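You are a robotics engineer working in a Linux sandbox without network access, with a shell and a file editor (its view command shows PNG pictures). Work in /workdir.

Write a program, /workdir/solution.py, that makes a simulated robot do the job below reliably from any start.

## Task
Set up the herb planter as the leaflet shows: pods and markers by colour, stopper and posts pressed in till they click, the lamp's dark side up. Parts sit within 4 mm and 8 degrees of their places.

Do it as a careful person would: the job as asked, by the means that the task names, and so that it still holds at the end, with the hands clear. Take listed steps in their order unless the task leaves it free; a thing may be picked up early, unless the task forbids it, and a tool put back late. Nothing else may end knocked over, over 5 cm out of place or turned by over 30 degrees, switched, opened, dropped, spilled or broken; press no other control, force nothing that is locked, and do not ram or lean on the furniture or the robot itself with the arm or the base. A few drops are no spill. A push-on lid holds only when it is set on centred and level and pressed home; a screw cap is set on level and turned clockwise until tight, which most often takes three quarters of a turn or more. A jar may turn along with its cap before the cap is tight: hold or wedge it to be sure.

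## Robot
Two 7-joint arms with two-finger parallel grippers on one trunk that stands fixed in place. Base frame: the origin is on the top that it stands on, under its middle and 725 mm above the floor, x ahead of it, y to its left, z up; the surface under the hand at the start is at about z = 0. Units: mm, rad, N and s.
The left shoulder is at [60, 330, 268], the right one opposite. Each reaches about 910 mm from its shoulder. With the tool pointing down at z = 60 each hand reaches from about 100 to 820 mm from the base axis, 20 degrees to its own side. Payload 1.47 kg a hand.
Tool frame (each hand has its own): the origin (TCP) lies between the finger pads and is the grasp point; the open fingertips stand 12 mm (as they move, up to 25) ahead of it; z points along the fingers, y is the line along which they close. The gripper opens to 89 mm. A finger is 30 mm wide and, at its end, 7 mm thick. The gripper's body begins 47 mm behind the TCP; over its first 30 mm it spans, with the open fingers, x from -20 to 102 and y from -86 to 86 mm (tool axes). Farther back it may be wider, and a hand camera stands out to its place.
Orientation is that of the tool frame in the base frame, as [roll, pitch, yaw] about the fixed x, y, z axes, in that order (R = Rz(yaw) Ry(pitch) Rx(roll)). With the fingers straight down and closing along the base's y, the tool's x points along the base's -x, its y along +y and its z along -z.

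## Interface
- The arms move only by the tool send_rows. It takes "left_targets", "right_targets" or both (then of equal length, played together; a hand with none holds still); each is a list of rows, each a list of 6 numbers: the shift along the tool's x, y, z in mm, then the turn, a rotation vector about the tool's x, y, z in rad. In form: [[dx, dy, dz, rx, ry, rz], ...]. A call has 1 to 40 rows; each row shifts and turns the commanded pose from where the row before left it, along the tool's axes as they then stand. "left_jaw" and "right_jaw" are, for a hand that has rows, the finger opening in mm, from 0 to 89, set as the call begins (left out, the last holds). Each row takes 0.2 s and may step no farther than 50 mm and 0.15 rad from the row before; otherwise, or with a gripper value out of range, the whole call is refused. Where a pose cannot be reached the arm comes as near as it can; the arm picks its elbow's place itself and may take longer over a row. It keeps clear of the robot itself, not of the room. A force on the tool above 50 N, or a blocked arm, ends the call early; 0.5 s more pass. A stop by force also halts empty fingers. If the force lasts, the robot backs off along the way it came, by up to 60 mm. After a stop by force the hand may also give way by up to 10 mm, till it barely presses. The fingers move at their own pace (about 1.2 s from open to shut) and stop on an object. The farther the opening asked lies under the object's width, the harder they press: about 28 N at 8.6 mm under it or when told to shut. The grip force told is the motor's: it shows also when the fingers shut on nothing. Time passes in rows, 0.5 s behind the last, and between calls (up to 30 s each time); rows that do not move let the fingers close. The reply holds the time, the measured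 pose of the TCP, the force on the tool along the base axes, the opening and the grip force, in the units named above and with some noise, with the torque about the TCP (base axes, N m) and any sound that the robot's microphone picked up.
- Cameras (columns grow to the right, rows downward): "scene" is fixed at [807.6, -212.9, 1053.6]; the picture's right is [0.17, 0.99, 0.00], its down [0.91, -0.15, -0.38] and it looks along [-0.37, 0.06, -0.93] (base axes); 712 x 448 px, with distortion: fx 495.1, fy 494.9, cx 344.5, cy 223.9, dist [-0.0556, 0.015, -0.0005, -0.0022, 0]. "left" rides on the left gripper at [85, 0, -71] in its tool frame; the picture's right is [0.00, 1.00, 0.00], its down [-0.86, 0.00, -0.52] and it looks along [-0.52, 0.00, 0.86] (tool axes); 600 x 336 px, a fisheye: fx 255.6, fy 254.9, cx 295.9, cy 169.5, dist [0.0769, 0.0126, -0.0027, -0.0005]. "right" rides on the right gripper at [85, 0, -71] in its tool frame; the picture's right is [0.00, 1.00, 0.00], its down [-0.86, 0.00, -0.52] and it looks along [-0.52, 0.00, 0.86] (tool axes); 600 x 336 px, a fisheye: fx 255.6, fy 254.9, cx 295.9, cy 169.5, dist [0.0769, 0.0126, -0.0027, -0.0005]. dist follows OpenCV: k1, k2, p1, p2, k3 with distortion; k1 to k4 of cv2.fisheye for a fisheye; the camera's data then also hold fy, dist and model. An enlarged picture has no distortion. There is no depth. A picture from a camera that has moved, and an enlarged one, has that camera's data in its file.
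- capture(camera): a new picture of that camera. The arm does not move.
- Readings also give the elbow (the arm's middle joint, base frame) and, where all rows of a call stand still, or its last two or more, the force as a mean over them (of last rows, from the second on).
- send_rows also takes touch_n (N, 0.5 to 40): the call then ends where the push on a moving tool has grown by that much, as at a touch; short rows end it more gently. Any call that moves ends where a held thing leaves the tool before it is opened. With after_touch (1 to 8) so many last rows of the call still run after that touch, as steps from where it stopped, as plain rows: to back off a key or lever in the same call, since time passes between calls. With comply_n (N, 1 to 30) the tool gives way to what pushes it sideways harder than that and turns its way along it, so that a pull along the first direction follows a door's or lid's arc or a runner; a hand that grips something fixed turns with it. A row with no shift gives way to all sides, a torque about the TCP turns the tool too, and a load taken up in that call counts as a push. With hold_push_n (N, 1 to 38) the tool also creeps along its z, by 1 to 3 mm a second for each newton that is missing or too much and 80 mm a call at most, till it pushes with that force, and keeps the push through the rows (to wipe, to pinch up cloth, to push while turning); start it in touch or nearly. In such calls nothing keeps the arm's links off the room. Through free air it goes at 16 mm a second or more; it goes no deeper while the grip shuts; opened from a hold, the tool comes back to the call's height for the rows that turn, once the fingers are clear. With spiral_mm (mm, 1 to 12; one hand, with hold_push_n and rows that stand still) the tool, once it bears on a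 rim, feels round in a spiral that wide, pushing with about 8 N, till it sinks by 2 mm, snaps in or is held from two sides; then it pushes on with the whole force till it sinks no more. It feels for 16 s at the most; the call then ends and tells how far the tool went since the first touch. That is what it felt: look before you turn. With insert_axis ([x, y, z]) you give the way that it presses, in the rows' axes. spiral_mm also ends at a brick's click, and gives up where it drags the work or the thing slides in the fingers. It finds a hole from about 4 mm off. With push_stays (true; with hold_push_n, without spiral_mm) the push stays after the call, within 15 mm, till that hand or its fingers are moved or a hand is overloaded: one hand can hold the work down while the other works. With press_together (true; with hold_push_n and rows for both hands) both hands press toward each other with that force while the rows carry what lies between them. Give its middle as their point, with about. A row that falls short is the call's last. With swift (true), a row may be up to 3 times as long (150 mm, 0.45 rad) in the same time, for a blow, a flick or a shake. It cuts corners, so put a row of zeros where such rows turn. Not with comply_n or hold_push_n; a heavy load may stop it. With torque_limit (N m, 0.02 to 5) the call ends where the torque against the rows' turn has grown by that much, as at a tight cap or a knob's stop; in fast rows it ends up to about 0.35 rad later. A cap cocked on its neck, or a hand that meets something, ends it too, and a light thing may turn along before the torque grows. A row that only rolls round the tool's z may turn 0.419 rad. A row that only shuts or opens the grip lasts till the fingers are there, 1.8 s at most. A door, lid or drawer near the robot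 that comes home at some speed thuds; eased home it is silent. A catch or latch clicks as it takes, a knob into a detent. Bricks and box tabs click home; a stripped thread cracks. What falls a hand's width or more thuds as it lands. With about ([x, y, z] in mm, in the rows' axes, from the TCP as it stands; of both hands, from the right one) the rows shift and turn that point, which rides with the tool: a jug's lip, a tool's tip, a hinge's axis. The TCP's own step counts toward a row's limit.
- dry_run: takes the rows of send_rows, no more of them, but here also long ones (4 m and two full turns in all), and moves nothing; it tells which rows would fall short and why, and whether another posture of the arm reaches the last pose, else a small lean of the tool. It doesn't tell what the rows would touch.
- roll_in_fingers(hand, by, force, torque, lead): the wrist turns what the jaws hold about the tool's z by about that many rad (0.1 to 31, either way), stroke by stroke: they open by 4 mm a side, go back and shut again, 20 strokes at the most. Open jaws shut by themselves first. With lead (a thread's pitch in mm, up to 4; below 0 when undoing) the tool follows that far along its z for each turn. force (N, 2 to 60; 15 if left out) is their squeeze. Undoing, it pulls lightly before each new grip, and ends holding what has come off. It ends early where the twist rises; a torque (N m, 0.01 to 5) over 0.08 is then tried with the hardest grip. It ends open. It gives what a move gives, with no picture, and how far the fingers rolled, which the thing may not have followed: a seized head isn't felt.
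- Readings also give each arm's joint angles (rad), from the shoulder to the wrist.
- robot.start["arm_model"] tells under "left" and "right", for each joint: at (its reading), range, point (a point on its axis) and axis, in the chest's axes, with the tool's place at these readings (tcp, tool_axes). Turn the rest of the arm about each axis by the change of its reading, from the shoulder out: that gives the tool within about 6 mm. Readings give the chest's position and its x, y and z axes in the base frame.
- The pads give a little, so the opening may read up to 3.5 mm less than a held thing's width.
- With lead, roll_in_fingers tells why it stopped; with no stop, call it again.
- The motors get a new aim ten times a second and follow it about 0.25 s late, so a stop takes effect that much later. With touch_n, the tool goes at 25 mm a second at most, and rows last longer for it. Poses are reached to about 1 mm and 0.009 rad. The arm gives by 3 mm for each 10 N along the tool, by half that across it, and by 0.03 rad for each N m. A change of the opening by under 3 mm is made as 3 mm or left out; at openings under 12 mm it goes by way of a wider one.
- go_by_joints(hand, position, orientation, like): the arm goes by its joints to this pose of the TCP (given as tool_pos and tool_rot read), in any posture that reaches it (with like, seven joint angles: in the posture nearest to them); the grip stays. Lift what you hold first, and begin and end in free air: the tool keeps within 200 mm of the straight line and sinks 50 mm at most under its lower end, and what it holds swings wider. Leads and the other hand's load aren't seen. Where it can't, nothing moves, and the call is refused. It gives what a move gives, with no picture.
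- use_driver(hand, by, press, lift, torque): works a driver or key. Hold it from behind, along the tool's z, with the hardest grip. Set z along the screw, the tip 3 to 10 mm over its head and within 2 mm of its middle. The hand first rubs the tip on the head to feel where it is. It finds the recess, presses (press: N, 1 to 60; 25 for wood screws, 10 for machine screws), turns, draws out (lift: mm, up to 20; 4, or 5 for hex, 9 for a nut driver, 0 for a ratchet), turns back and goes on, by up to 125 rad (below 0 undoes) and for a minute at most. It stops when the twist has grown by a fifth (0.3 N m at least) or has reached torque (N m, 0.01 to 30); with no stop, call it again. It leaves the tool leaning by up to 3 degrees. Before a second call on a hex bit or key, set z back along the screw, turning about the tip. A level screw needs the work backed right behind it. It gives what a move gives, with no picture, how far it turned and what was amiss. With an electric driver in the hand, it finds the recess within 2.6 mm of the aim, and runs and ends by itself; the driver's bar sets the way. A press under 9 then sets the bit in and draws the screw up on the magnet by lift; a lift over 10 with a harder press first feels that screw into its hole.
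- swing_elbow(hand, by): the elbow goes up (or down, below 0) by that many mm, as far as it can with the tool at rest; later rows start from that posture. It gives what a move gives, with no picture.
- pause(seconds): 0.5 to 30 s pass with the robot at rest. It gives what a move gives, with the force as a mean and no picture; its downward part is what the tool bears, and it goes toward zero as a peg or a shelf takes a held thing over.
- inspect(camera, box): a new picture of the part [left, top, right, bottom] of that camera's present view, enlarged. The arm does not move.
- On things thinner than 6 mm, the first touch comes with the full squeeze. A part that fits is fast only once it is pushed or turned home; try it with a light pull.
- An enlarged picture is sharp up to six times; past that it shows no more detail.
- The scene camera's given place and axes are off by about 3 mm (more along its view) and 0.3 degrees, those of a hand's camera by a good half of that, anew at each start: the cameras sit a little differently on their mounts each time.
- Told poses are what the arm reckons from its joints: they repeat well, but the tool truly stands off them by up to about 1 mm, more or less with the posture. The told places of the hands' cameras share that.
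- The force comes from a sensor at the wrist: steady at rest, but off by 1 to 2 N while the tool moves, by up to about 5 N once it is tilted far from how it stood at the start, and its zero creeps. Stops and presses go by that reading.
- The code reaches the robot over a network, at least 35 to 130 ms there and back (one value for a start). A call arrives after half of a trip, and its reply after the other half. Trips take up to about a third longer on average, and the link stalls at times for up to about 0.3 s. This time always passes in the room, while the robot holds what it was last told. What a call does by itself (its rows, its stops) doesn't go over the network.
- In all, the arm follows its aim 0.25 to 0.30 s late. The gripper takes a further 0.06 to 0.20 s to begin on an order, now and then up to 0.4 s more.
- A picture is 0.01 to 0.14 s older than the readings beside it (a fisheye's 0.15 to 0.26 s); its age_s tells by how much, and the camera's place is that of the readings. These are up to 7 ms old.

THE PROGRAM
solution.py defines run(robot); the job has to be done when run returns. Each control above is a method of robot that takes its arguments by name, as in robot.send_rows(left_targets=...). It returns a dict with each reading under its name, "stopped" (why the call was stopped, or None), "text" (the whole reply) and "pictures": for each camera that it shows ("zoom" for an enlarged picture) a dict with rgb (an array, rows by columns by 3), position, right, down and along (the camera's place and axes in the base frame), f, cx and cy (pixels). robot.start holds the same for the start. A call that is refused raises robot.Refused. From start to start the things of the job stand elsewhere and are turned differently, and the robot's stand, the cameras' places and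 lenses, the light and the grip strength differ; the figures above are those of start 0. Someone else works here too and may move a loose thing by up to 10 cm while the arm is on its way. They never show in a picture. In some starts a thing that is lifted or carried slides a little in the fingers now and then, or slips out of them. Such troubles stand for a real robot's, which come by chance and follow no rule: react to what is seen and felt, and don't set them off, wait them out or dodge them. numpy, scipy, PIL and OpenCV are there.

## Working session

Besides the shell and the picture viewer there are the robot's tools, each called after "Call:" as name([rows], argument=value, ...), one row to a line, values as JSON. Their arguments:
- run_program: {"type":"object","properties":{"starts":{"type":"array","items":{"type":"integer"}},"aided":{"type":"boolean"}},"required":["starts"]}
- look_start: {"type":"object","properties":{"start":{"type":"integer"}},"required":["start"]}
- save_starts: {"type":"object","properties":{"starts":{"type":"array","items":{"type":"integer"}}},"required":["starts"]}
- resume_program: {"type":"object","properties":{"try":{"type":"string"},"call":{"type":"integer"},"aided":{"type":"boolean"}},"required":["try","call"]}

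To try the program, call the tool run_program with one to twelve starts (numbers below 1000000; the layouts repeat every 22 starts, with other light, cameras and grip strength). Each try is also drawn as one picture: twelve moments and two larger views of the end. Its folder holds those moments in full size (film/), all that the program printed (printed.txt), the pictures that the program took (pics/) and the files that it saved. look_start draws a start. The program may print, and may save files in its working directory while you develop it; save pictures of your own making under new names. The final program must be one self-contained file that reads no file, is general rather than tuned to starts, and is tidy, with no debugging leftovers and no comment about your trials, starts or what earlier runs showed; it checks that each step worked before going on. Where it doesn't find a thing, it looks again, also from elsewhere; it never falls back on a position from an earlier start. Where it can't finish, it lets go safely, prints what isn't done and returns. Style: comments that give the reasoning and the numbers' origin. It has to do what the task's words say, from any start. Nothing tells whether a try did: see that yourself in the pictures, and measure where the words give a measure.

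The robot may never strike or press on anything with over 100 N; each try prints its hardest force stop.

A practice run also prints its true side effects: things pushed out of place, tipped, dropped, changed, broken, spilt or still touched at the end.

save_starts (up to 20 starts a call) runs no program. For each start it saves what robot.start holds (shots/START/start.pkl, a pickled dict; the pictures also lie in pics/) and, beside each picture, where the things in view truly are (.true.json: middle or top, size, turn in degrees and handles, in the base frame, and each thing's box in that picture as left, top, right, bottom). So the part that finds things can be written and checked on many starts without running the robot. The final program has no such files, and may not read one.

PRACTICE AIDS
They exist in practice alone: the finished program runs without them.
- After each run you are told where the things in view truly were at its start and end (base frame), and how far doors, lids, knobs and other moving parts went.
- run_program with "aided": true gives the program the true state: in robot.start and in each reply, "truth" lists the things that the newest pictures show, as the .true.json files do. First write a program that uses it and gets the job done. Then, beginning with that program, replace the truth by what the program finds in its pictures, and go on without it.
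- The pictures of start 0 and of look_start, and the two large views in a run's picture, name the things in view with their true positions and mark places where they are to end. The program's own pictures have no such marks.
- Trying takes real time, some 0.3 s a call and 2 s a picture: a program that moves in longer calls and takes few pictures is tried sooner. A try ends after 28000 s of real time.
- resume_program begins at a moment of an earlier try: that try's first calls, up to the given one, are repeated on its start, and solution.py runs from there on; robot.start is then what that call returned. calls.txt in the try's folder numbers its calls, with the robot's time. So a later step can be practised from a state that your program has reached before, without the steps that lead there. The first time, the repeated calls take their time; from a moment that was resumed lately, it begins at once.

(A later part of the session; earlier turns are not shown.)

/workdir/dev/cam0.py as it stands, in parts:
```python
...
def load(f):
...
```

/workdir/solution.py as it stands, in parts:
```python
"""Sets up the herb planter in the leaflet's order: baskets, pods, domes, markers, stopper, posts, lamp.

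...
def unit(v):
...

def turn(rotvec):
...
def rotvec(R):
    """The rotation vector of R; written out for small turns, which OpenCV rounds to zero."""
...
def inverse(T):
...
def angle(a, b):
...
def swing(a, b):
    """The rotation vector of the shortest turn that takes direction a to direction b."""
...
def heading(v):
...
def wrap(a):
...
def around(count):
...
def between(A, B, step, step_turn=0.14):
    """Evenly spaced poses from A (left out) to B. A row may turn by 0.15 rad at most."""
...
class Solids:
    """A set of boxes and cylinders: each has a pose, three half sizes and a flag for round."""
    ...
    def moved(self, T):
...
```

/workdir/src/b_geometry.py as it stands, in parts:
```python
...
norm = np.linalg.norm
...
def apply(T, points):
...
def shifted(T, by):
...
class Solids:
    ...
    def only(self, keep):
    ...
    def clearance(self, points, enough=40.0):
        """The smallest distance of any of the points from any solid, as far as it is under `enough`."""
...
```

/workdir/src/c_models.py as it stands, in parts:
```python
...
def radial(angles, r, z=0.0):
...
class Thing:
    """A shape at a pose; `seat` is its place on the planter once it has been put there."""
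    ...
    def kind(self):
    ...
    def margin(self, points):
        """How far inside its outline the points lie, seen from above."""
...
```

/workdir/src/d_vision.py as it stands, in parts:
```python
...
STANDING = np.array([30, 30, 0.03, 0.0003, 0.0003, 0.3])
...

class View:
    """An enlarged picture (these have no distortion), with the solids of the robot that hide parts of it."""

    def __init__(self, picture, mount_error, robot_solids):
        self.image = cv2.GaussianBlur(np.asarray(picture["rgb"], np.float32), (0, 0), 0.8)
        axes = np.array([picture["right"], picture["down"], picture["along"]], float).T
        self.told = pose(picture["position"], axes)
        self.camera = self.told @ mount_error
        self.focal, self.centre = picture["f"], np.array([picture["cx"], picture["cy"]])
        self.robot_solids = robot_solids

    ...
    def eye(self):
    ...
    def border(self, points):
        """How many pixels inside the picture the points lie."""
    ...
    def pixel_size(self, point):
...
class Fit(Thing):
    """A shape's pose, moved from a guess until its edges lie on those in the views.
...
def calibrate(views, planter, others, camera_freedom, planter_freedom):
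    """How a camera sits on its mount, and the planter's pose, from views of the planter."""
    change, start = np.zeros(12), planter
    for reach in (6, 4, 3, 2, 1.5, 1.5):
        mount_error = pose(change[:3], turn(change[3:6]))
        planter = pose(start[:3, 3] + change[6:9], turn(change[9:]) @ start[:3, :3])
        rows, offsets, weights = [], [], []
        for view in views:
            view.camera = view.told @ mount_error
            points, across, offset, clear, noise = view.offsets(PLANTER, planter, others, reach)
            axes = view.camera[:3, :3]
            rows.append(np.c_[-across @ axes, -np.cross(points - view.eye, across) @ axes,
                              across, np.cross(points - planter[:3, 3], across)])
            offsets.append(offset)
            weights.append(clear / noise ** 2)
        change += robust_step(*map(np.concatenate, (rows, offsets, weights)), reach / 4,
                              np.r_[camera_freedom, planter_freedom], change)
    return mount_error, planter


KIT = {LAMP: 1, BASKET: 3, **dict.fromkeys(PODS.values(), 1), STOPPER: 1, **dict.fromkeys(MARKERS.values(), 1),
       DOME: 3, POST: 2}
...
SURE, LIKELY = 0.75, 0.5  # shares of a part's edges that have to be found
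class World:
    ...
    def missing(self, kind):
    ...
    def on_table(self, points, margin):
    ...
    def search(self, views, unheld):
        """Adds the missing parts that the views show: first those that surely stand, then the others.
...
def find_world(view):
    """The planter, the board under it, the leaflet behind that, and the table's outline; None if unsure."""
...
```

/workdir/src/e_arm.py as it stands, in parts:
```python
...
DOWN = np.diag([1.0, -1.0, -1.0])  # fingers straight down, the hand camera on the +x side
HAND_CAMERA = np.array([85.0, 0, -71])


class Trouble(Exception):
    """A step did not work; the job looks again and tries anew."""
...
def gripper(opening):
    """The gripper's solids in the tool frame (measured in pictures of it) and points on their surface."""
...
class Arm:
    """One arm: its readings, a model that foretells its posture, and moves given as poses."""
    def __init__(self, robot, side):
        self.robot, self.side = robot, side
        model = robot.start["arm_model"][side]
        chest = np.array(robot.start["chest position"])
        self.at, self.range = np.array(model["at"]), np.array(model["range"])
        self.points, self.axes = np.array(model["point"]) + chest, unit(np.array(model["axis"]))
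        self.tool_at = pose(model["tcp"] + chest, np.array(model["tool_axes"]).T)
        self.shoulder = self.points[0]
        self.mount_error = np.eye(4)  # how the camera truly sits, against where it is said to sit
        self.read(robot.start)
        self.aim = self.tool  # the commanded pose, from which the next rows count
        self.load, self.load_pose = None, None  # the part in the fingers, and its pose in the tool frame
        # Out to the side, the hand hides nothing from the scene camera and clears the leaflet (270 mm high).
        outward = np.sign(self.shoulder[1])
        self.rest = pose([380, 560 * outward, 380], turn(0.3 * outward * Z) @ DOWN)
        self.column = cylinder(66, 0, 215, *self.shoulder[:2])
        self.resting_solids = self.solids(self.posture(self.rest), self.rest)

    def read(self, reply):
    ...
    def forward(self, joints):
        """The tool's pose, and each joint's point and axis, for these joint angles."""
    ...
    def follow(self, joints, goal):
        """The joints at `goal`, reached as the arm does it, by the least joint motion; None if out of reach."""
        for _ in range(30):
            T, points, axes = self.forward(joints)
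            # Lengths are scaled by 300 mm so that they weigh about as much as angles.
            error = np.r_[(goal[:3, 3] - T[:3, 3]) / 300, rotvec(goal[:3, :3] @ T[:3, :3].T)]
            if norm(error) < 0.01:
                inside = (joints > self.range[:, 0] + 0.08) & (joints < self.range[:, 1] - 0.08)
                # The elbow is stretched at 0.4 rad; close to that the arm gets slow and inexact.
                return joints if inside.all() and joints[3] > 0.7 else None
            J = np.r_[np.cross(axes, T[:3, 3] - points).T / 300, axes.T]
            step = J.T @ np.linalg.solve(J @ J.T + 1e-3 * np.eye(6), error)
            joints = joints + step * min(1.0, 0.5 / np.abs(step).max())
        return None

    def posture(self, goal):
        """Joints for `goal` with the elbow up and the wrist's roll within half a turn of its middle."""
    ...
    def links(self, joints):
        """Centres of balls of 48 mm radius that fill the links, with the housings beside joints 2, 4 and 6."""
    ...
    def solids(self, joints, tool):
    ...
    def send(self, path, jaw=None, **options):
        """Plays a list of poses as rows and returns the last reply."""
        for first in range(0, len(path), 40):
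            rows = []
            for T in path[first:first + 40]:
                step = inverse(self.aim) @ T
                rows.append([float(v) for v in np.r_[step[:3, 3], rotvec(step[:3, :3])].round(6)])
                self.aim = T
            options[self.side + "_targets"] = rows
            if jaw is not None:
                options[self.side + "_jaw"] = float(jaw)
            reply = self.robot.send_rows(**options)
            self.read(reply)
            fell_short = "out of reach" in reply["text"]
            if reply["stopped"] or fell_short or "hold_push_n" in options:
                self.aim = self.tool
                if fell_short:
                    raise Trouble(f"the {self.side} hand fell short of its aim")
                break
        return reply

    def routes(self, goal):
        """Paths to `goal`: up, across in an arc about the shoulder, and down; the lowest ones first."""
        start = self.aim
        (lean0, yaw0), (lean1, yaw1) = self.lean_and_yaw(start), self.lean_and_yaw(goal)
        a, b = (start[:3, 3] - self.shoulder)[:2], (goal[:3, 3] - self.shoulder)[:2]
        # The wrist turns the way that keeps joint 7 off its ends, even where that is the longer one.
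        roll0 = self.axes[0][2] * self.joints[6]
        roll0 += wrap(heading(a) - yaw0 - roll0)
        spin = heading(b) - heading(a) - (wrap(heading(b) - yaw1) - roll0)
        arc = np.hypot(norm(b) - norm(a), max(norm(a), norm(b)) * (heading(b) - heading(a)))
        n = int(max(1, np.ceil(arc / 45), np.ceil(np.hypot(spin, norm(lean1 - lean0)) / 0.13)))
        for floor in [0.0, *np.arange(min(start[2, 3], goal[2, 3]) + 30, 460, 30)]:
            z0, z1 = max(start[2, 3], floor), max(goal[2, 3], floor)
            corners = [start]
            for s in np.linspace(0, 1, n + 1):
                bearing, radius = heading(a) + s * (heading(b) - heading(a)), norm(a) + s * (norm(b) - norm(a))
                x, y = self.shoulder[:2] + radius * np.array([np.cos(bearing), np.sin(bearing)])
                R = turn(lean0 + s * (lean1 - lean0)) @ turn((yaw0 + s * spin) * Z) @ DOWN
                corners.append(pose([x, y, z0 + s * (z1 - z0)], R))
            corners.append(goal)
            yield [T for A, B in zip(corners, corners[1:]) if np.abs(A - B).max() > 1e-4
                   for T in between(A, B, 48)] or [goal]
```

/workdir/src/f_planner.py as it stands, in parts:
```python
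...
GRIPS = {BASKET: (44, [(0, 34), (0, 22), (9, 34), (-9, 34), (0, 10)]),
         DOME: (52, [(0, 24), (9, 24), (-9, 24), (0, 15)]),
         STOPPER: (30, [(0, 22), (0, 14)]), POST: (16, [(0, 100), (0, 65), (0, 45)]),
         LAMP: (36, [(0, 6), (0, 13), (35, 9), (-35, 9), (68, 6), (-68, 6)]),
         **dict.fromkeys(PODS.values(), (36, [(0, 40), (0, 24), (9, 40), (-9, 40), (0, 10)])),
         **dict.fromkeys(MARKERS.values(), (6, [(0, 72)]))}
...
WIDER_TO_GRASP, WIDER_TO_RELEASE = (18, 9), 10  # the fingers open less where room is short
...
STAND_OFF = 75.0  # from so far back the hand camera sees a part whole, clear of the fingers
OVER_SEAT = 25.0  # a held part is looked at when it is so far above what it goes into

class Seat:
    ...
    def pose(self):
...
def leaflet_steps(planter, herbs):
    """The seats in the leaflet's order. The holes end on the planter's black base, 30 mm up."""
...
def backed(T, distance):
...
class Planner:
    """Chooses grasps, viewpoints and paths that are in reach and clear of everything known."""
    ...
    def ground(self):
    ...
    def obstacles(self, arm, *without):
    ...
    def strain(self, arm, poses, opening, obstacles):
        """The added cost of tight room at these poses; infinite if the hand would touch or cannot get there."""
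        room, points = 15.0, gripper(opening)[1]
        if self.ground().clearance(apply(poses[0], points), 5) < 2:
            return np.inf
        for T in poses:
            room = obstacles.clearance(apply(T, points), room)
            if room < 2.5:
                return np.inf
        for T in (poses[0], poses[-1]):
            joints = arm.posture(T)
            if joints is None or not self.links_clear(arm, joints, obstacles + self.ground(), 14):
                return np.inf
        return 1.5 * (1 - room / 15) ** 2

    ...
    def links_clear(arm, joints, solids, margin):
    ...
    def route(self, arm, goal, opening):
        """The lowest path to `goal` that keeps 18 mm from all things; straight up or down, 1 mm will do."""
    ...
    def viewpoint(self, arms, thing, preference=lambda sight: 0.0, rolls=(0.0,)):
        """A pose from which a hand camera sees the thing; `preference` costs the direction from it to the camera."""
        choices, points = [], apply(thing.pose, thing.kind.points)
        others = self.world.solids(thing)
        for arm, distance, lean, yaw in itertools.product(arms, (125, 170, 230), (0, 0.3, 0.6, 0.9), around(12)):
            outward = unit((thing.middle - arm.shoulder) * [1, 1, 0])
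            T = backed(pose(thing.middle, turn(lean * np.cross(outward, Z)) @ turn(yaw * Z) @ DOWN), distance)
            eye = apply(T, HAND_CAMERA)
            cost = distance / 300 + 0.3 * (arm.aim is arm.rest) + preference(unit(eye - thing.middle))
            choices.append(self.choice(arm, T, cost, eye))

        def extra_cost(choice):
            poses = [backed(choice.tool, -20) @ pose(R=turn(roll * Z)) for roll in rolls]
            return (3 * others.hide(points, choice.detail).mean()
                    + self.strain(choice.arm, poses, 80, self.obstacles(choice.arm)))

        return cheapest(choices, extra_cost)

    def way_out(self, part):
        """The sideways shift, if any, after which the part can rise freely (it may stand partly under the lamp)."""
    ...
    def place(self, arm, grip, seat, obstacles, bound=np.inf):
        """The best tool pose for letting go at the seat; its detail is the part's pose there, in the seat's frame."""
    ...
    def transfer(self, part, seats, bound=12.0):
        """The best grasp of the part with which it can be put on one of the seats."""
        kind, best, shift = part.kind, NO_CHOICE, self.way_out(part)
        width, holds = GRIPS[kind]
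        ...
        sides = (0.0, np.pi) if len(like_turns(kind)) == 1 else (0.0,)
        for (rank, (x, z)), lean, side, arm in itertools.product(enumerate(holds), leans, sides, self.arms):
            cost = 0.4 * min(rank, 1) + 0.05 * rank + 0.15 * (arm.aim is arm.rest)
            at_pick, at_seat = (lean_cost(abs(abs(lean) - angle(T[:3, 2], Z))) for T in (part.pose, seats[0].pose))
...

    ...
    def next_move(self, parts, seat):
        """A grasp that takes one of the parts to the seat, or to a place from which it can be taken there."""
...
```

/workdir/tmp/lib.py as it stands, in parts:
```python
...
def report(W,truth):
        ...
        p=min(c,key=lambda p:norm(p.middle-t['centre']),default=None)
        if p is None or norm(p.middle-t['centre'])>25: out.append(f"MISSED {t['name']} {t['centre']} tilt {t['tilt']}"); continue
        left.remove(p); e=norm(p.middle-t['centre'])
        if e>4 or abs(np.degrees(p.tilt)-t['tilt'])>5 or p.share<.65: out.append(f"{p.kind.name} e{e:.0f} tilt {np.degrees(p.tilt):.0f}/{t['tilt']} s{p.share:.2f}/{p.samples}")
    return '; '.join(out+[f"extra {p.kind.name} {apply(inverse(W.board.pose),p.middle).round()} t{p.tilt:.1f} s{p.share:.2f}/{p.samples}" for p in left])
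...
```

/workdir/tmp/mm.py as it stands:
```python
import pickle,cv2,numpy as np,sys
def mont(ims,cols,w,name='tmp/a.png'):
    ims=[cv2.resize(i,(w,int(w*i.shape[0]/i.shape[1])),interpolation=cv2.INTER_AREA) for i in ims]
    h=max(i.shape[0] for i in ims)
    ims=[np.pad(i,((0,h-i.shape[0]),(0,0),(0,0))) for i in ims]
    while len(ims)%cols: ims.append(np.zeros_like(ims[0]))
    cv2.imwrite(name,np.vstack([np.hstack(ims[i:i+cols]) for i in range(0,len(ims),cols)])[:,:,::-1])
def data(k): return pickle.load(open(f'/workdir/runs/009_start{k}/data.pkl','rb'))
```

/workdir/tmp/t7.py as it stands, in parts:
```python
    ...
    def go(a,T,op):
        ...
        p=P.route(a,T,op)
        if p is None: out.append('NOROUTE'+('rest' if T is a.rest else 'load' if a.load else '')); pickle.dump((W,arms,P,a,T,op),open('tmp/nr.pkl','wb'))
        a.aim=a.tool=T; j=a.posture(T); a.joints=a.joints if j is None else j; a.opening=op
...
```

```bash
cd /workdir && sed -i 's/0.15 \* (arm.aim is arm.rest)/0.35 * (arm.aim is arm.rest)/' src/f_planner.py && cat >> tmp/lib.py <<'E'
def why(P,a,T,op):
    pts=gripper(round(op))[1]
    if a.load: pts=np.vstack([pts,apply(a.load_pose,a.load.kind.points)])
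    S=P.obstacles(a)+P.ground(); print('  ',a.side,a.aim[:3,3],a.aim[:3,2],'->',T[:3,3],T[:3,2],a.joints,a.posture(T))
    for path in list(a.routes(T))[:9:2]:
        c=[S.clearance(apply(Q,pts)) for Q in path]; j=a.joints; m=99
        for i,Q in enumerate(path):
            j2=a.follow(j,Q)
            if j2 is None: break
            j=j2; m=min(m,S.only(norm(S.poses[:,:2,3]-a.shoulder[:2],axis=1)>1).clearance(a.links(j),150)-48)
        print('      top',round(max(Q[2,3] for Q in path)),'clr',round(min(c)),np.argmin(c),'ik',j2 is not None,i,len(path),j,'links',round(m))
E
sed -i "s/pickle.dump((W,arms,P,a,T,op),open('tmp\/nr.pkl','wb'))/why(P,a,T,op)/" tmp/t7.py; export OMP_NUM_THREADS=1; python3 tmp/t7.py 1 4 13 18
```

```text
   right [ 555.78 -127.82  183.31] [ 0.  0. -1.] -> [696.99 -81.49 118.22] [-0.06 -0.15 -0.99] [0.39 0.29 0.   1.89 0.   0.96 0.68] None
      top 174 clr 27 3 ik False 6 7 [ 0.37  0.9   0.07  0.99 -0.15  1.36  0.07] links 24
      top 183 clr 40 0 ik False 6 9 [ 0.38  0.89  0.07  0.85 -0.15  1.5   0.05] links 24
      top 238 clr 40 0 ik False 7 12 [ 0.38  0.74  0.05  0.93 -0.12  1.55  0.15] links 31
      top 298 clr 40 0 ik False 7 14 [ 0.38  0.65  0.04  0.92 -0.09  1.64  0.25] links 36
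      top 358 clr 40 0 ik False 7 16 [ 0.39  0.59  0.03  0.83 -0.07  1.77  0.36] links 39
   right [692.34 -92.7   84.21] [-0.06 -0.15 -0.99] -> [505.02 -75.58 153.89] [ 0.24 -0.08 -0.97] [0.39 0.29 0.   1.89 0.   0.96 0.68] [ 0.67  0.13 -0.08  2.16 -0.3   0.71  1.13]
      top 154 clr -4 3 ik True 6 7 [ 0.65  0.13 -0.07  2.17 -0.3   0.7   1.12] links 27
      top 154 clr 7 6 ik True 8 9 [ 0.62  0.13 -0.04  2.17 -0.3   0.7   1.12] links 19
      top 204 clr 20 11 ik False 1 12 [ 0.37  1.    0.07  0.81 -0.17  1.45 -0.06] links 19
      top 264 clr 20 13 ik False 1 14 [ 0.37  1.    0.07  0.8  -0.17  1.46 -0.06] links 19
      top 324 clr 20 15 ik False 1 16 [ 0.37  1.    0.07  0.79 -0.17  1.47 -0.06] links 19
1 R R R R R R R R NOROUTE NOROUTEload R R R R R R R R 4.3
   left [435.   209.    88.67] [ 0.  0. -1.] -> [ 555.76 -171.36  133.67] [ 0.  0. -1.] [ 0.31 -0.09 -0.    2.47  0.    0.76 -1.54] [ 0.79  1.01  0.    0.78 -0.    1.35 -0.01]
      top 134 clr -18 7 ik True 10 11 [ 0.79  1.02  0.01  0.76 -0.    1.36 -0.01] links 62
      top 149 clr 0 5 ik True 13 14 [ 0.77  1.03  0.04  0.75 -0.04  1.37  0.  ] links 62
      top 209 clr 8 15 ik False 13 16 [ 0.7   0.82  0.1   0.9  -0.08  1.42 -0.12] links 93
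      top 269 clr 8 17 ik False 13 18 [ 0.63  0.68  0.14  0.96 -0.09  1.5  -0.25] links 99
      top 329 clr 8 20 ik False 13 21 [ 0.57  0.59  0.16  0.95 -0.09  1.61 -0.39] links 99
4 R R R R R R R R L L L L NOROUTEload L R R R 3.6
   left [791.43  85.67  98.98] [ 0.24 -0.1  -0.97] -> [526.49 240.64 143.98] [ 0.25 -0.08 -0.97] [ 0.31  0.93  0.01  1.    0.02  0.94 -0.08] [ 0.17 -0.02  0.01  2.41  0.06  0.49 -0.16]
      top 144 clr -2 4 ik True 6 7 [ 0.2  -0.01 -0.02  2.41  0.06  0.48 -0.16] links 78
      top 159 clr 21 2 ik False 1 10 [ 0.32  1.08  0.01  0.75  0.01  1.05 -0.07] links 97
      top 219 clr 25 11 ik False 1 12 [ 0.32  1.07  0.01  0.73  0.01  1.07 -0.07] links 99
      top 279 clr 25 13 ik False 1 14 [ 0.32  1.07  0.01  0.72  0.01  1.09 -0.07] links 99
      top 339 clr 25 16 ik False 1 17 [ 0.32  1.07  0.01  0.71  0.01  1.1  -0.07] links 99
13 L[basket 2.3 30/30] NOROUTEload L[basket 2.9 15/15] L[basket 3.0 45/45] L L L L L L L L L L L L L 6.2
18 L[basket 2.3 30/30] L[basket 3.0 45/45] L L[basket 2.9 30/60] L L L L L L L L L L L L L 7.4
```

```bash
cd /workdir && python3 - <<'E'
s=open('src/f_planner.py').read()
s=s.replace('''        for T in (poses[0], poses[-1]):
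            joints = arm.posture(T)
            if joints is None or not self.links_clear(arm, joints, obstacles + self.ground(), 14):
                return np.inf
''','''        top = shifted(poses[-1], max(0.0, OVER_ALL - poses[-1][2, 3]) * Z)
        for T in (poses[0], top):
            joints = arm.posture(T)
            # The elbow is stretched at 0.4 rad; close to that the arm gets slow and inexact.
            if joints is None or joints[3] < 0.7 or not self.links_clear(arm, joints, obstacles + self.ground(), 14):
                return np.inf
''').replace("OVER_SEAT =","OVER_ALL = 235.0  # from this height a short part can be carried over the posts\nOVER_SEAT =")
open('src/f_planner.py','w').write(s)
s=open('src/e_arm.py').read()
s=s.replace('''                # The elbow is stretched at 0.4 rad; close to that the arm gets slow and inexact.
''','').replace("joints[3] > 0.7","joints[3] > 0.58")
open('src/e_arm.py','w').write(s)
E
export OMP_NUM_THREADS=1; (python3 tmp/t7.py 0 1 2 3 4 5 6 7 8 9 10 > tmp/o1 2>&1 &  python3 tmp/t7.py 11 12 13 14 15 16 17 18 19 20 21 > tmp/o2 2>&1; wait); cat tmp/o1 tmp/o2; python3 -c "
import pickle;d=pickle.load(open('shots/0/start.pkl','rb'));print(d['arm_model']['left']['range'],list(d))"; grep -h -m2 -i "touch\|asked" runs/00[5-8]*/printed.txt | cut -c1-600 | head -4
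```

```text
0 R R R R[basket 3.0 30/60] R R R R R R R R R R R R R 6.2
1 R R R R R R R R R R R R R R R R 8.2
2 R R R R[basket 3.6 45/45] R R R R L L L L L R R R R 14.9
3 R R R R R R R R L L L L L L L L 10.4
4 R R R R R R R R L L L L R R R R 10.5
5 R R R R R R R L L L L L R R R R 10.2
6 R R R R R R R R R R R R R R R R 8.3
7 R R R R R R R L L L L L R R R R 5.4
8 R R R R R R R L L L L L R R R R 3.5
9 R R R R[basket 3.5 30/60] R R R R R R R R R R R R R 6.5
10 R R R R L R L L L L L L L L L L 3.7
11 R R R R L L L L L L L L L L L L 4.8
12 R R R R R R R R R R R R R R R R 4.8
13 L[basket 2.3 30/30] L[basket 3.9 45/45] L[basket 3.2 45/45] L L L L L L L L L L L L L 9.4
14 R R R R R R R R L R R R R R R R 5.0
15 R R R R R R R R R R R R R R R R 6.6
16 R R R R R R R R L L L L R R R R 3.8
17 R R R R[basket 2.7 45/45] R L R L L L[dome 1.2 15/15 shift] L L L L L L L 7.8
18 L[basket 2.3 30/30] L[basket 3.0 45/45] L L[basket 2.9 30/60] L L L L L L L L L L L L L 8.8
19 R R R[basket 2.9 30/60] R R R R R L L L L R R R R 4.8
20 R R R R R R R L L L L L L L R R 3.5
21 R R R R R R R R L L L L R R R R 5.9
[[-3.05433, 3.05433], [-2.02458, 2.05949], [-3.05433, 3.05433], [-0.05236, 3.15905], [-3.05433, 3.05433], [-1.65806, 3.10669], [-3.05433, 3.05433]] ['stopped', 'text', 'time_s', 'left_tool_pos', 'left_tool_rot', 'left_contact_force', 'left_moment', 'left_grip_width', 'left_grip_force', 'left_joint angles', 'left_elbow', 'right_tool_pos', 'right_tool_rot', 'right_contact_force', 'right_moment', 'right_grip_width', 'right_grip_force', 'right_joint angles', 'right_elbow', 'chest position', 'chest axes', 'pictures', 'arm_model']
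left 4 t 33.5 real 2.6 [530.4, 256.8, 91.8] F [0.6, 0.4, 0.4] M [0.06, -0.05, 0.0] w 6.0 27.5 q [0.22, 0.22, -0.07, 2.2, 0.02, 0.73, 1.69] stopped in row 4 (left hand): the force on the tool changed by as much as was asked; the commanded pose now lies on the row's line, as far along as the tool got [] ["left joints allow a turn about the tool's z of: [4.887, -1.396]", "stopped in row 4 (left hand): the force on the tool changed by as much as was asked; the commanded pose now lies on the row's line, as far along as the tool got"]
left 11 t 52.3 real 1.7 [439.4, 206.1, 57.5] F [0.2, -0.8, 3.6] M [0.16, 0.09, 0.02] w 5.5 0.0 q [0.31, 0.09, 0.0, 2.5, -0.0, 0.56, 1.09] stopped in row 1 (left hand): the force on the tool changed by as much as was asked; the commanded pose now lies on the row's line, as far along as the tool got [] ["left joints allow a turn about the tool's z of: [4.189, -1.92]", 'stops so far: 1, the hardest at 50 N', "stopped in row 1 (left hand): the force on the tool changed by as much as was asked; the commanded pose now lies on the row's line, as far along as the tool got"]
```

```bash
cd /workdir && python3 - <<'E'
s=open('src/e_arm.py').read()
s=s.replace('''    def routes(self''','''    def move(self, goal, jaw=None, step=30, **options):
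        return self.send(between(self.aim, goal, step), jaw, **options)

    def set_fingers(self, opening):
        self.send([self.aim], opening)

    def settle(self, goal, points):
        """The joints stick, which leaves the tool up to 1 mm off. Nudges it till these points of it are in place."""
        for _ in range(3):
            if norm(apply(goal, points) - apply(self.tool, points), axis=1).max() < 0.55:
                break
            self.move(goal @ inverse(self.tool) @ self.aim)

    def push_down(self, force, rows=6, **options):
        """Lets the tool creep down till it pushes with this force."""
        down = [float(v) for v in -self.aim[2, :3]]
        return self.send([self.aim] * rows, hold_push_n=force, insert_axis=down, **options)

    def routes(self''')
open('src/e_arm.py','w').write(s)
E
cat > src/g_job.py <<'E'
# ---------------------------------------------------------------------------------------- the job

class Job:
    def __init__(self, robot):
        self.robot = robot
        self.arms = [Arm(robot, side) for side in ("left", "right")]
        self.scene_error = np.eye(4)
        self.world = self.planner = self.overview = None
        self.steps, self.unheld = [], set()

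    # ---- pictures

    def scene_view(self, frame):
        picture = self.robot.inspect(camera="scene", box=[int(v) for v in frame])["pictures"]["zoom"]
        return View(picture, self.scene_error, sum((arm.solids(arm.joints, arm.tool) for arm in self.arms), Solids()))

    def whole_scene(self):
        height, width = np.shape(self.robot.start["pictures"]["scene"]["rgb"])[:2]
        return self.scene_view([0, 0, width - 1, height - 1])

    def scene_tiles(self):
        """Overlapping views, each about 600 mm wide, of the table within the arms' reach."""
        plain = View(self.robot.start["pictures"]["scene"], np.eye(4), Solids())
        places = np.array(list(itertools.product(range(0, 1001, 30), range(-900, 901, 30), [30.0])))
        near_board = self.world.board.margin(places) > -260
        pixels = plain.pixels(places[self.world.on_table(places, -30) & near_board & (plain.border(places) > 0)])
        whole = np.array(plain.image.shape[1::-1]) - 1
        size = whole * min(1.0, 600 / plain.pixel_size(self.world.planter.middle) / whole[0])
        overlap = 0.17 * size[0]
        last = np.clip(pixels.max(0) - size, 0, whole - size)
        first = np.minimum(pixels.min(0), last)
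        counts = np.ceil((last - first) / (size - overlap)).astype(int) + 1
        corners = np.array(list(itertools.product(*map(np.linspace, first, last, counts))))
        return [self.scene_view([*corner, *(corner + size)]) for corner in corners
                if (np.abs(pixels - corner - size / 2) < (size - overlap) / 2).all(1).any()]

    def hand_view(self, arm, points, settled=False):
        """An enlarged picture of the points from the arm's camera."""
        if not settled:  # the picture is up to 0.26 s older than the pose told with it
            arm.read(self.robot.pause(seconds=0.6))
        lens = self.robot.start["pictures"][arm.side]
        local = apply(inverse(arm.tool @ arm.camera), points)
        off_axis = np.arctan2(norm(local[:, :2], axis=1), local[:, 2])[:, None]
        pixels = lens["f"] * off_axis * (1 + lens["dist"][0] * off_axis ** 2) * unit(local[:, :2])
        # Beyond 200 pixels from the middle the fisheye's picture is stretched too much when it is flattened.
        pixels = np.clip(np.clip(pixels, -200, 200) + [lens["cx"], lens["cy"]], 12, np.shape(lens["rgb"])[1::-1] - np.array(13))
        frame = [int(v) for v in (*(pixels.min(0) - 12), *(pixels.max(0) + 12))]
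        picture = self.robot.inspect(camera=arm.side, box=frame)["pictures"]["zoom"]
        return View(picture, arm.mount_error, gripper(round(arm.opening))[0].moved(arm.tool))

    def close_up(self, arm, thing, margin, settled=False):
        points = apply(thing.pose, thing.shape.points[::5])
        return self.hand_view(arm, np.vstack([points + shift for shift in radial(around(6), margin)]), settled)

    # ---- moving about

    def go(self, arm, goal, opening=None):
        """Takes the hand to `goal` on a free path, after the other arm has gone to its rest."""
        for other in self.arms:
            if other is not arm and goal is not arm.rest:
                self.park(other)
        path = self.planner.route(arm, goal, opening or 0)
        if path is None:
            raise Trouble(f"no free path for the {arm.side} hand")
        if arm.send(path, opening)["stopped"]:
            raise Trouble(f"the {arm.side} hand was stopped on its way")
        arm.aim = goal
        self.raise_elbow(arm)

    def raise_elbow(self, arm):
        """The elbow drifts sideways from move to move, but the plans count on its being up."""
        wanted = arm.posture(arm.aim)
        if wanted is not None and norm(arm.forward(wanted)[1][3] - arm.forward(arm.joints)[1][3]) > 70:
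            arm.read(self.robot.swing_elbow(hand=arm.side, by=200))
            log('elbow', arm.joints, wanted)  #DEV

    def park(self, arm):
        if arm.aim is not arm.rest:
            self.go(arm, arm.rest)

    # ---- finding things

    def survey(self):
        """Finds everything, and how the cameras truly sit."""
        for arm in self.arms:  # nothing is known yet, so the hands first rise above whatever may stand there
            arm.move(shifted(arm.aim, max(0.0, arm.rest[2, 3] - arm.aim[2, 3]) * Z), step=48)
            arm.send(next(arm.routes(arm.rest)))
            arm.aim = arm.rest
            self.raise_elbow(arm)
        self.world = world = find_world(self.whole_scene())
        if world is None:
            raise Trouble("the planter is not to be seen")
        self.planner = Planner(world, self.arms)
        views = [view for arm in self.arms for view in self.calibrate_hand(arm)]
        for arm in self.arms:
            self.park(arm)
        scene = [self.whole_scene(), *self.scene_tiles()]
        self.scene_error, _ = calibrate(scene, world.planter.pose, Solids(), [3, 3, 5] + [0.005] * 3, [0.3] * 3 + [0.001] * 3)
        for thing in (world.board, world.leaflet):
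            thing.pose = Fit(thing.shape, thing.pose, scene, world.planter.solids, STANDING, reach=14).pose
        world.search(scene[1:], self.unheld)
        world.search(views, self.unheld)
        log('survey', report(self), self.scene_error[:3, 3])  #DEV
        self.planner.unseen = Solids()
        self.steps = leaflet_steps(world.planter, HERBS)

    def calibrate_hand(self, arm):
        """Seen with the wrist at three rolls, the planter stays in one place only if the camera's place is right."""
        world, rolls, views = self.world, (-1.4, 0.0, 1.4), []
        choice = self.planner.viewpoint([arm], world.planter, rolls=rolls)
        if choice.arm:
            for roll in rolls:
                self.go(arm, choice.tool @ pose(R=turn(roll * Z)), 80)
                views.append(self.close_up(arm, world.planter, 10))
            world.planter.pose = Fit(PLANTER, world.planter.pose, views, Solids(), STANDING, reach=14).pose
            arm.mount_error, world.planter.pose = calibrate(
                views, world.planter.pose, world.solids(world.planter), [1.7] * 3 + [0.003] * 3, STANDING)
            log('calib', arm.side, arm.mount_error[:3, 3], *[(Fit(PLANTER, world.planter.pose, [v], Solids(), STANDING).pose - world.planter.pose)[:2, 3] for v in views], vs_truth(world.planter))  #DEV
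        return views

    def measure(self, part, views):
        """Updates a part's pose from hand views of where it was last seen."""
        world, kind, view = self.world, part.kind, views[0]
        others = world.solids(part)
        steps = np.arange(-1, 1.01, kind.grain / 30) * 30
        pixels = view.pixels(apply(part.pose, kind.spot) + np.array(list(itertools.product(steps, steps, [0]))))
        found = (world.anyhow if kind.with_holder is kind or kind in self.unheld else world.standing)(kind, views, pixels, others)
        log('measure', kind.name, found, 'moved', found.middle - part.middle, vs_truth(found), views=views)  #DEV
        if found.share < LIKELY - 0.1:
            world.parts.remove(part)
            raise Trouble(f"the {kind.name} is no longer where it was")
        part.shape, part.pose = found.shape, found.pose

    def study(self, part):
        """Looks at a part that does not stand from two sides: one picture cannot tell its height."""
        views = []
        for _ in range(2):
            def preference(sight):
                return sum(3 * max(0.0, 0.8 - angle(sight, view.eye - part.middle)) for view in views)

            choice = self.planner.viewpoint(self.arms, part, preference)
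            if not choice.arm:
                raise Trouble(f"no view of the {part.kind.name}")
            self.go(choice.arm, choice.tool, 80)
            views.append(self.close_up(choice.arm, part, 25))
        self.measure(part, views)
        return views

    # ---- handling a part

    def fetch(self, seat):
        """Picks up a part for the seat. Returns the arm that has it and the seat to take it to."""
        world, planner, studied = self.world, self.planner, {}
        parts = [part for part in world.parts if part.kind is seat.kind and not part.seat]
        for _ in range(6):
            first = min(parts, key=lambda part: part.tilt)
            if first.tilt > 0.02 and first not in studied:
                studied[first] = self.study(first)
            choice = planner.next_move(parts, seat)
            if not choice.arm:
                raise Trouble(f"no way to take the {seat.kind.name} to its place")
            arm, (part, target, opening) = choice.arm, choice.detail
            log('plan', arm.side, choice.cost, choice.tool[:3, 3], choice.tool[:3, 2], opening, 'direct' if target is seat else 'STAGE')  #DEV
            if part.tilt > 0.02 and part not in studied:
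                studied[part] = self.study(part)
                continue
            self.go(arm, backed(choice.tool, STAND_OFF), opening)
            planned = Thing(part.shape, part.pose)
            self.measure(part, [self.close_up(arm, part, 25), *studied.get(part, [])])
            change = swing(planned.pose[:3, 2], part.pose[:3, 2])
            if not part.kind.is_round:
                if part.pose[:3, 0] @ planned.pose[:3, 0] < 0:
                    part.pose = part.pose @ pose(R=turn(np.pi * Z))
                change = rotvec(part.pose[:3, :3] @ planned.pose[:3, :3].T)
            if norm(part.middle - planned.middle) < 5 and norm(change) < 0.12:
                self.grasp(arm, part, pose(part.middle, turn(change)) @ shifted(choice.tool, -planned.middle))
                return arm, target
        raise Trouble(f"the {seat.kind.name} does not stay in its place")

    def grasp(self, arm, part, tool):
        kind, width = part.kind, GRIPS[part.kind][0]
        arm.move(backed(tool, 45))
        if arm.move(tool, touch_n=5)["stopped"]:
            arm.move(backed(tool, STAND_OFF))
            raise Trouble(f"the fingers met something beside the {kind.name}")
        arm.settle(tool, [10 * Z])
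        arm.set_fingers(max(0, width - 12))
        log('grip', arm.opening, arm.squeeze, arm.force)  #DEV
        if not -4.5 < arm.opening - width < 2:
            arm.set_fingers(width + WIDER_TO_RELEASE)
            arm.move(backed(tool, STAND_OFF))
            raise Trouble(f"the fingers did not close on the {kind.name}")
        # The pads centre the part and turn it square to themselves.
        held = inverse(arm.tool) @ part.pose
        middle, axis = apply(held, kind.middle) * [1, 0, 1], unit(held[:3, 2] * [1, 0, 1])
        across = Y if held[1, 1] >= 0 else -Y
        R = np.array([np.cross(across, axis), across, axis]).T
        shift = self.planner.way_out(part)
        if part.shape is not kind:
            self.world.empty_holders += kind.holder.moved(part.pose)
        arm.load, arm.load_pose, part.shape = part, pose(middle - R @ kind.middle, R), kind
        self.unheld.add(kind)
        if shift.any():
            arm.move(shifted(tool, shift + 0.7 * Z), step=6)
        arm.move(shifted(tool, shift + 35 * Z), step=12)

    def measure_load(self, arm):
        part = arm.load
        part.pose = arm.tool @ arm.load_pose
        view = self.close_up(arm, part, 6)
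        part.pose = arm.tool @ arm.load_pose
        found = Fit(part.kind, part.pose, [view], Solids(), [1, 0.3, 1, 0.003, 0.015, 0.003], backed(arm.tool, -12), 3)
        log('load', found, (inverse(arm.tool) @ found.pose - arm.load_pose)[:3, 3], rotvec(arm.tool[:3, :3].T @ found.pose[:3, :3] @ arm.load_pose[:3, :3].T), vs_truth(found), views=[view])  #DEV

    def measure_planter(self, arm):
        planter = self.world.planter
        view = self.close_up(arm, planter, 5, settled=True)
        found = Fit(PLANTER, planter.pose, [view], self.world.solids(planter), [2, 2, 0.7, 0.002, 0.002, 0.01])
        log('planter', found, found.middle - planter.middle, vs_truth(found), views=[view])  #DEV
        if found.share > LIKELY:
            planter.pose = found.pose

    def deliver(self, arm, seat):
        part = arm.load
        choice = self.planner.place(arm, inverse(arm.load_pose), seat, self.planner.obstacles(arm))
        if not choice.arm:
            raise Trouble(f"no way to put the {seat.kind.name} down")
        end = choice.detail[2, 3]

        def tool_at(height):
            return seat.pose @ shifted(choice.detail, (height - end) * Z) @ inverse(arm.load_pose)

        def height():
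            return (inverse(seat.pose) @ arm.tool @ arm.load_pose)[2, 3]

        self.go(arm, tool_at(seat.depth + OVER_SEAT))
        self.measure_load(arm)
        if seat.depth:
            self.measure_planter(arm)
        arm.move(tool_at(seat.depth + 5), step=10)
        arm.settle(tool_at(seat.depth + 5), apply(arm.load_pose, np.outer([-0.45, 0.45], part.kind.size * X)))
        reply = arm.move(shifted(arm.aim, ((end or -3) - seat.depth - 5) * Z), step=4, touch_n=7 if seat.depth else 3)
        log('down', end, height(), reply['stopped'] is not None, arm.force, vs_truth(Thing(part.kind, arm.tool @ arm.load_pose)))  #DEV
        if height() > max(end + 2, seat.depth - 4):
            arm.push_down(8, 2, spiral_mm=4)
            log('spiral', height(), arm.force, (inverse(seat.pose) @ arm.tool @ arm.load_pose)[:3, 3])  #DEV
        if seat.clicks:
            arm.push_down(37, 10)
            log('press', height(), arm.force, vs_truth(Thing(part.kind, arm.tool @ arm.load_pose)))  #DEV
        arm.set_fingers(GRIPS[part.kind][0] + WIDER_TO_RELEASE)
        arm.load, part.pose = None, seat.pose
        arm.move(backed(arm.aim, STAND_OFF), step=20)

    def check(self, arm, part, seat):
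        view = self.close_up(arm, part, 15)
        self.measure_planter(arm)
        found = Fit(part.kind, seat.pose, [view], self.world.solids(part), [1, 1, 3, 0.02, 0.02, 0.2])
        log('check', found, (inverse(seat.pose) @ found.pose)[:3, 3], vs_truth(Thing(part.kind, seat.pose)), views=[view])  #DEV
        part.seat, seat.part = seat, part

    def run(self):
        self.survey()
        for seat in self.steps:
            log('=====', seat.kind.name)  #DEV
            while not seat.part:
                arm, target = self.fetch(seat)
                part = arm.load
                self.deliver(arm, target)
                if target is seat:
                    self.check(arm, part, seat)
        for arm in self.arms:
            self.park(arm)


def run(robot):
    Job(robot).run()
E
python3 - <<'E'
s=open('/workdir/src/e_arm.py').read()
s=s.replace('''        self.load, self''','''        self.camera = inverse(self.tool) @ camera_pose(robot.start["pictures"][side])
        self.load, self''').replace('''HAND_CAMERA = np.array([85.0, 0, -71])\n''','')
open('/workdir/src/e_arm.py','w').write(s)
s=open('/workdir/src/f_planner.py').read().replace("apply(T, HAND_CAMERA)","apply(T, arm.camera[:3, 3])")
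s=s.replace('''            return (3 * others''','''            middle = choice.arm.posture(choice.tool)
            if middle is None or abs(middle[6]) + max(rolls) > 2.8:
                return np.inf
            return (3 * others''')
open('/workdir/src/f_planner.py','w').write(s)
s=open('/workdir/src/d_vision.py').read()
s=s.replace('''        axes = np.array([picture["right"], picture["down"], picture["along"]], float).T
        self.told = pose(picture["position"], axes)
''','''        self.told = camera_pose(picture)
''').replace('''class View:''','''def camera_pose(picture):
    return pose(picture["position"], np.array([picture["right"], picture["down"], picture["along"]], float).T)


class View:''').replace("for reach in (6, 4, 3, 2, 1.5, 1.5):","for reach in (12, 8, 5, 3, 2, 1.5, 1.5):")
open('/workdir/src/d_vision.py','w').write(s)
E
cat > dev/wrap.py <<'E'


# ---- development wrapper
import pickle, time, traceback, os
np.set_printoptions(precision=2, suppress=True, linewidth=200)
class Spy:
    def __init__(s, robot):
        s.r, s.start, s.n, s.t = robot, robot.start, 0, 0.0
        s.truth = list(robot.start.get('truth') or []); s.f = open('calls.log', 'w'); s.fresh = []
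    def __getattr__(s, name):
        def call(**kw):
            r = getattr(s.r, name)(**kw); s.n += 1; s.t = r.get('time_s', s.t)
            for p in (r.get('pictures') or {}).values(): p['n'] = s.n
            k = {a: (len(b) if 'targets' in a else b) for a, b in kw.items()}
            odd = [l for l in r['text'].split('\n') if l and not l.startswith(('left_', 'right_', 'chest', 'time_s', 'left joints', 'right joints', 'truth', 'stops so far'))]
            print(s.n, s.t, name, k, '|'.join(odd)[:600] if name != 'inspect' else '', file=s.f, flush=True)
            odd = [l for l in odd if 'by as much as was asked' not in l]
            if name in ('send_rows', 'pause') and odd and VERBOSE(odd): log('   >>', '|'.join(odd)[:400])
            if r.get('truth'): s.update(r['truth'])
            return r
        return call
    def update(s, new):
        s.fresh = new; old = list(s.truth); rest = []
        for t in new:
            c = [o for o in old if o['name'] == t['name'] and norm(np.subtract(o['centre'], t['centre'])) < 2.5]
            if c: old.remove(c[0])
            else: rest.append(t)
        for t in rest:
            c = sorted([o for o in old if o['name'] == t['name']], key=lambda o: norm(np.subtract(o['centre'], t['centre'])))
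            if c:
                s.truth.remove(c[0])
                if CUR[0] is None or shape_of(t['name']).name != CUR[0]: log('   TRUTH MOVED', t['name'], c[0]['centre'], '->', t['centre'], t['tilt'])
            s.truth.append(t)
CUR = [None]
def VERBOSE(odd): return True
def shape_of(n):
    w = n.split()
    if 'pod' in w: return PODS[w[0]]
    if 'marker' in w: return MARKERS[w[0]]
    return dict(planter=PLANTER, basket=BASKET, dome=DOME, lamp=LAMP, stopper=STOPPER, post=POST)[w[-1]]
def vs_truth(th):
    c = [t for t in SPY.fresh if shape_of(t['name']) is th.kind]
    if not c: return 'T?'
    t = min(c, key=lambda t: norm(th.middle - t['centre']))
    y = '' if th.kind.is_round else f" dyaw {np.degrees(wrap(heading(th.pose[:, 0]) - np.radians(t['yaw']))):.1f}"
    return f"T{(th.middle - t['centre']).round(1)} tilt {np.degrees(th.tilt):.0f}/{t['tilt']}{y}"
def report(job):
    out = []; left = list(job.world.parts)
    for t in SPY.truth:
        if t['name'] == 'herb planter': continue
        p = min([p for p in left if p.kind is shape_of(t['name'])], key=lambda p: norm(p.middle - t['centre']), default=None)
        if p is None or norm(p.middle - t['centre']) > 25: out.append(f"MISSED {t['name']} {t['centre']}"); continue
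        left.remove(p); e = norm(p.middle - t['centre'])
        if e > 4 or abs(np.degrees(p.tilt) - t['tilt']) > 5: out.append(f"{p.kind.name} e{e:.0f} tilt {np.degrees(p.tilt):.0f}/{t['tilt']}")
    return '; '.join(out + [f"{p.kind.name} {p.middle.round()} t{p.tilt:.1f}" for p in left if SPY.truth or p.tilt > .02] + [f'missing {k.name}' for k in KIT if job.world.missing(k)])
def dump(t): return (t.shape.name, t.shape is not t.kind, t.pose)
def log(*a, views=None):
    if a[0] == '=====': CUR[0] = a[1]
    f = lambda x: f's{x.share:.2f}/{x.samples}' if isinstance(x, Fit) else f'{x:.2f}' if isinstance(x, float) else str(x)
    print(f'{SPY.n} {SPY.t:.0f}s', ' '.join(' '.join(map(f, a)).split()), file=LOG, flush=True)
    if views:
        W = JOB[0].world
        pickle.dump(dict(tag=a[0], views=[(v.n, v.camera, vars(v.robot_solids)) for v in views], fits=[dump(x) for x in a if isinstance(x, Thing)],
            things=[dump(t) for t in [W.planter, W.board, W.leaflet] + W.parts], table=W.table_outline, holders=vars(W.empty_holders), truth=SPY.fresh,
            arms=[(x.side, x.tool, x.load_pose if x.load else None, x.joints, x.opening) for x in JOB[0].arms]), LOOKS); LOOKS.flush()
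_vi = View.__init__
def _v(self, picture, *a): _vi(self, picture, *a); self.n = picture.get('n', 0)
View.__init__ = _v
_ji = Job.__init__; JOB = [None]
def _j(self, *a): JOB[0] = self; _ji(self, *a)
Job.__init__ = _j
_run = run
def run(robot):
    global SPY, LOG, LOOKS
    SPY = Spy(robot); LOG = open('log.txt', 'w'); LOOKS = open('looks.pkl', 'wb'); t0 = time.time(); c0 = time.process_time()
    try: _run(SPY)
    except Exception: log('CRASH', traceback.format_exc())
    log('END real', time.time() - t0, 'cpu', time.process_time() - c0)
E
cat > build.sh <<'E'
#!/bin/bash
cd /workdir
if [ "$1" = final ]; then cat src/[a-z]_*.py | grep -v '#DEV' > solution.py; else cat src/[a-z]_*.py dev/wrap.py $1 > solution.py; fi
python3 -c "import solution" && wc -l solution.py
E
chmod +x build.sh; ./build.sh
```

```text
1519 solution.py
```

Call:
run_program(starts=[7,10], aided=true)

```text
start 7: the program ran to its end; ended at 83 s after 45 calls; force stops 0; side effects: none; picture: runs/010_start7/film.png
truly, at the start (base frame, mm): herb planter middle [533.0, -32.0, 42.0], turned 90.0 degrees; seed basket middle [572.0, -349.0, 34.0], turned -68.0 degrees; green seed pod middle [452.0, -262.0, 36.0], turned 46.0 degrees; seedling dome middle [650.0, -18.0, 31.0], turned -129.0 degrees; green herb marker middle [396.0, 267.0, 52.0], turned 90.0 degrees; seed basket middle [427.0, -435.0, 22.0], turned 111.0 degrees; purple seed pod middle [461.0, 168.0, 36.0], turned 90.0 degrees; seedling dome middle [539.0, 166.0, 31.0], turned -17.0 degrees; purple herb marker middle [520.0, 268.0, 52.0], turned 90.0 degrees; seed basket middle [389.0, -268.0, 34.0], turned 90.0 degrees; red seed pod middle [583.0, -218.0, 36.0], turned -62.0 degrees; seedling dome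 middle [662.0, 68.0, 28.0], turned -162.0 degrees; red herb marker middle [458.0, 267.0, 52.0], turned 90.0 degrees; grow lamp middle [413.0, -33.0, 59.0], turned 90.0 degrees; filler stopper middle [426.0, 217.0, 22.0], turned 90.0 degrees; lamp post middle [384.0, -213.0, 79.0], turned 90.0 degrees
truly, at the end (base frame, mm): herb planter middle [533.0, -32.0, 42.0], turned 90.0 degrees; seed basket middle [572.0, -349.0, 34.0], turned -68.0 degrees; green seed pod middle [452.0, -262.0, 36.0], turned 46.0 degrees; seedling dome middle [650.0, -18.0, 31.0], turned -129.0 degrees; green herb marker middle [396.0, 267.0, 52.0], turned 90.0 degrees; seed basket middle [497.0, -463.0, 22.0], turned 111.0 degrees; purple seed pod middle [461.0, 168.0, 36.0], turned 90.0 degrees; seedling dome middle [539.0, 166.0, 31.0], turned -17.0 degrees; purple herb marker middle [520.0, 268.0, 52.0], turned 90.0 degrees; seed basket middle [389.0, -268.0, 34.0], turned 90.0 degrees; red seed pod middle [583.0, -218.0, 36.0], turned -62.0 degrees; seedling dome middle [662.0, 68.0, 28.0], turned -162.0 degrees; red herb marker middle [458.0, 267.0, 52.0], turned 90.0 degrees; grow lamp middle [413.0, -33.0, 59.0], turned 90.0 degrees; filler stopper middle [426.0, 217.0, 22.0], turned 90.0 degrees; lamp post middle [384.0, -213.0, 79.0], turned 90.0 degrees

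start 10: the program ran to its end; ended at 545 s after 413 calls; force stops 0; side effects: none; picture: runs/010_start10/film.png
truly, at the start (base frame, mm): herb planter middle [535.0, 12.0, 42.0], turned 89.0 degrees; seed basket middle [488.0, -322.0, 34.0], turned 129.0 degrees; green seed pod middle [460.0, -221.0, 36.0], turned 89.0 degrees; seedling dome middle [658.0, 304.0, 31.0], turned 55.0 degrees; green herb marker middle [409.0, 316.0, 52.0], turned 89.0 degrees; seed basket middle [335.0, -373.0, 22.0], turned 166.0 degrees; purple seed pod middle [484.0, 201.0, 36.0], turned 87.0 degrees; seedling dome middle [649.0, 78.0, 31.0], turned -75.0 degrees; purple herb marker middle [533.0, 313.0, 52.0], turned 89.0 degrees; seed basket middle [626.0, -124.0, 34.0], turned -102.0 degrees; red seed pod middle [563.0, -197.0, 36.0], turned 26.0 degrees; seedling dome middle [611.0, 218.0, 31.0], turned -90.0 degrees; red herb marker middle [471.0, 314.0, 52.0], turned 89.0 degrees; grow lamp middle [416.0, 15.0, 59.0], turned 89.0 degrees; filler stopper middle [437.0, 265.0, 22.0], turned 89.0 degrees; lamp post middle [381.0, -164.0, 79.0], turned 89.0 degrees
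truly, at the end (base frame, mm): herb planter middle [535.0, 12.0, 42.0], turned 89.0 degrees; seed basket middle [546.0, -59.0, 62.0], turned 163.0 degrees; green seed pod middle [546.0, -60.0, 68.0], turned 93.0 degrees; seedling dome middle [547.0, 12.0, 91.0], turned 103.0 degrees; green herb marker middle [504.0, -23.0, 80.0], turned 88.0 degrees; seed basket middle [548.0, 12.0, 62.0], turned -165.0 degrees; purple seed pod middle [548.0, 13.0, 68.0], turned 107.0 degrees; seedling dome middle [549.0, 83.0, 91.0], turned -121.0 degrees; purple herb marker middle [506.0, 47.0, 80.0], turned 88.0 degrees; seed basket middle [549.0, 82.0, 62.0], turned -79.0 degrees; red seed pod middle [549.0, 82.0, 68.0], turned 84.0 degrees; seedling dome middle [545.0, -60.0, 91.0], turned -141.0 degrees; red herb marker middle [508.0, 118.0, 80.0], turned 90.0 degrees; grow lamp middle [513.0, 12.0, 167.0], turned 89.0 degrees; filler stopper middle [554.0, -116.0, 74.0], turned 143.0 degrees; lamp post middle [516.0, 147.0, 107.0], turned 100.0 degrees
```

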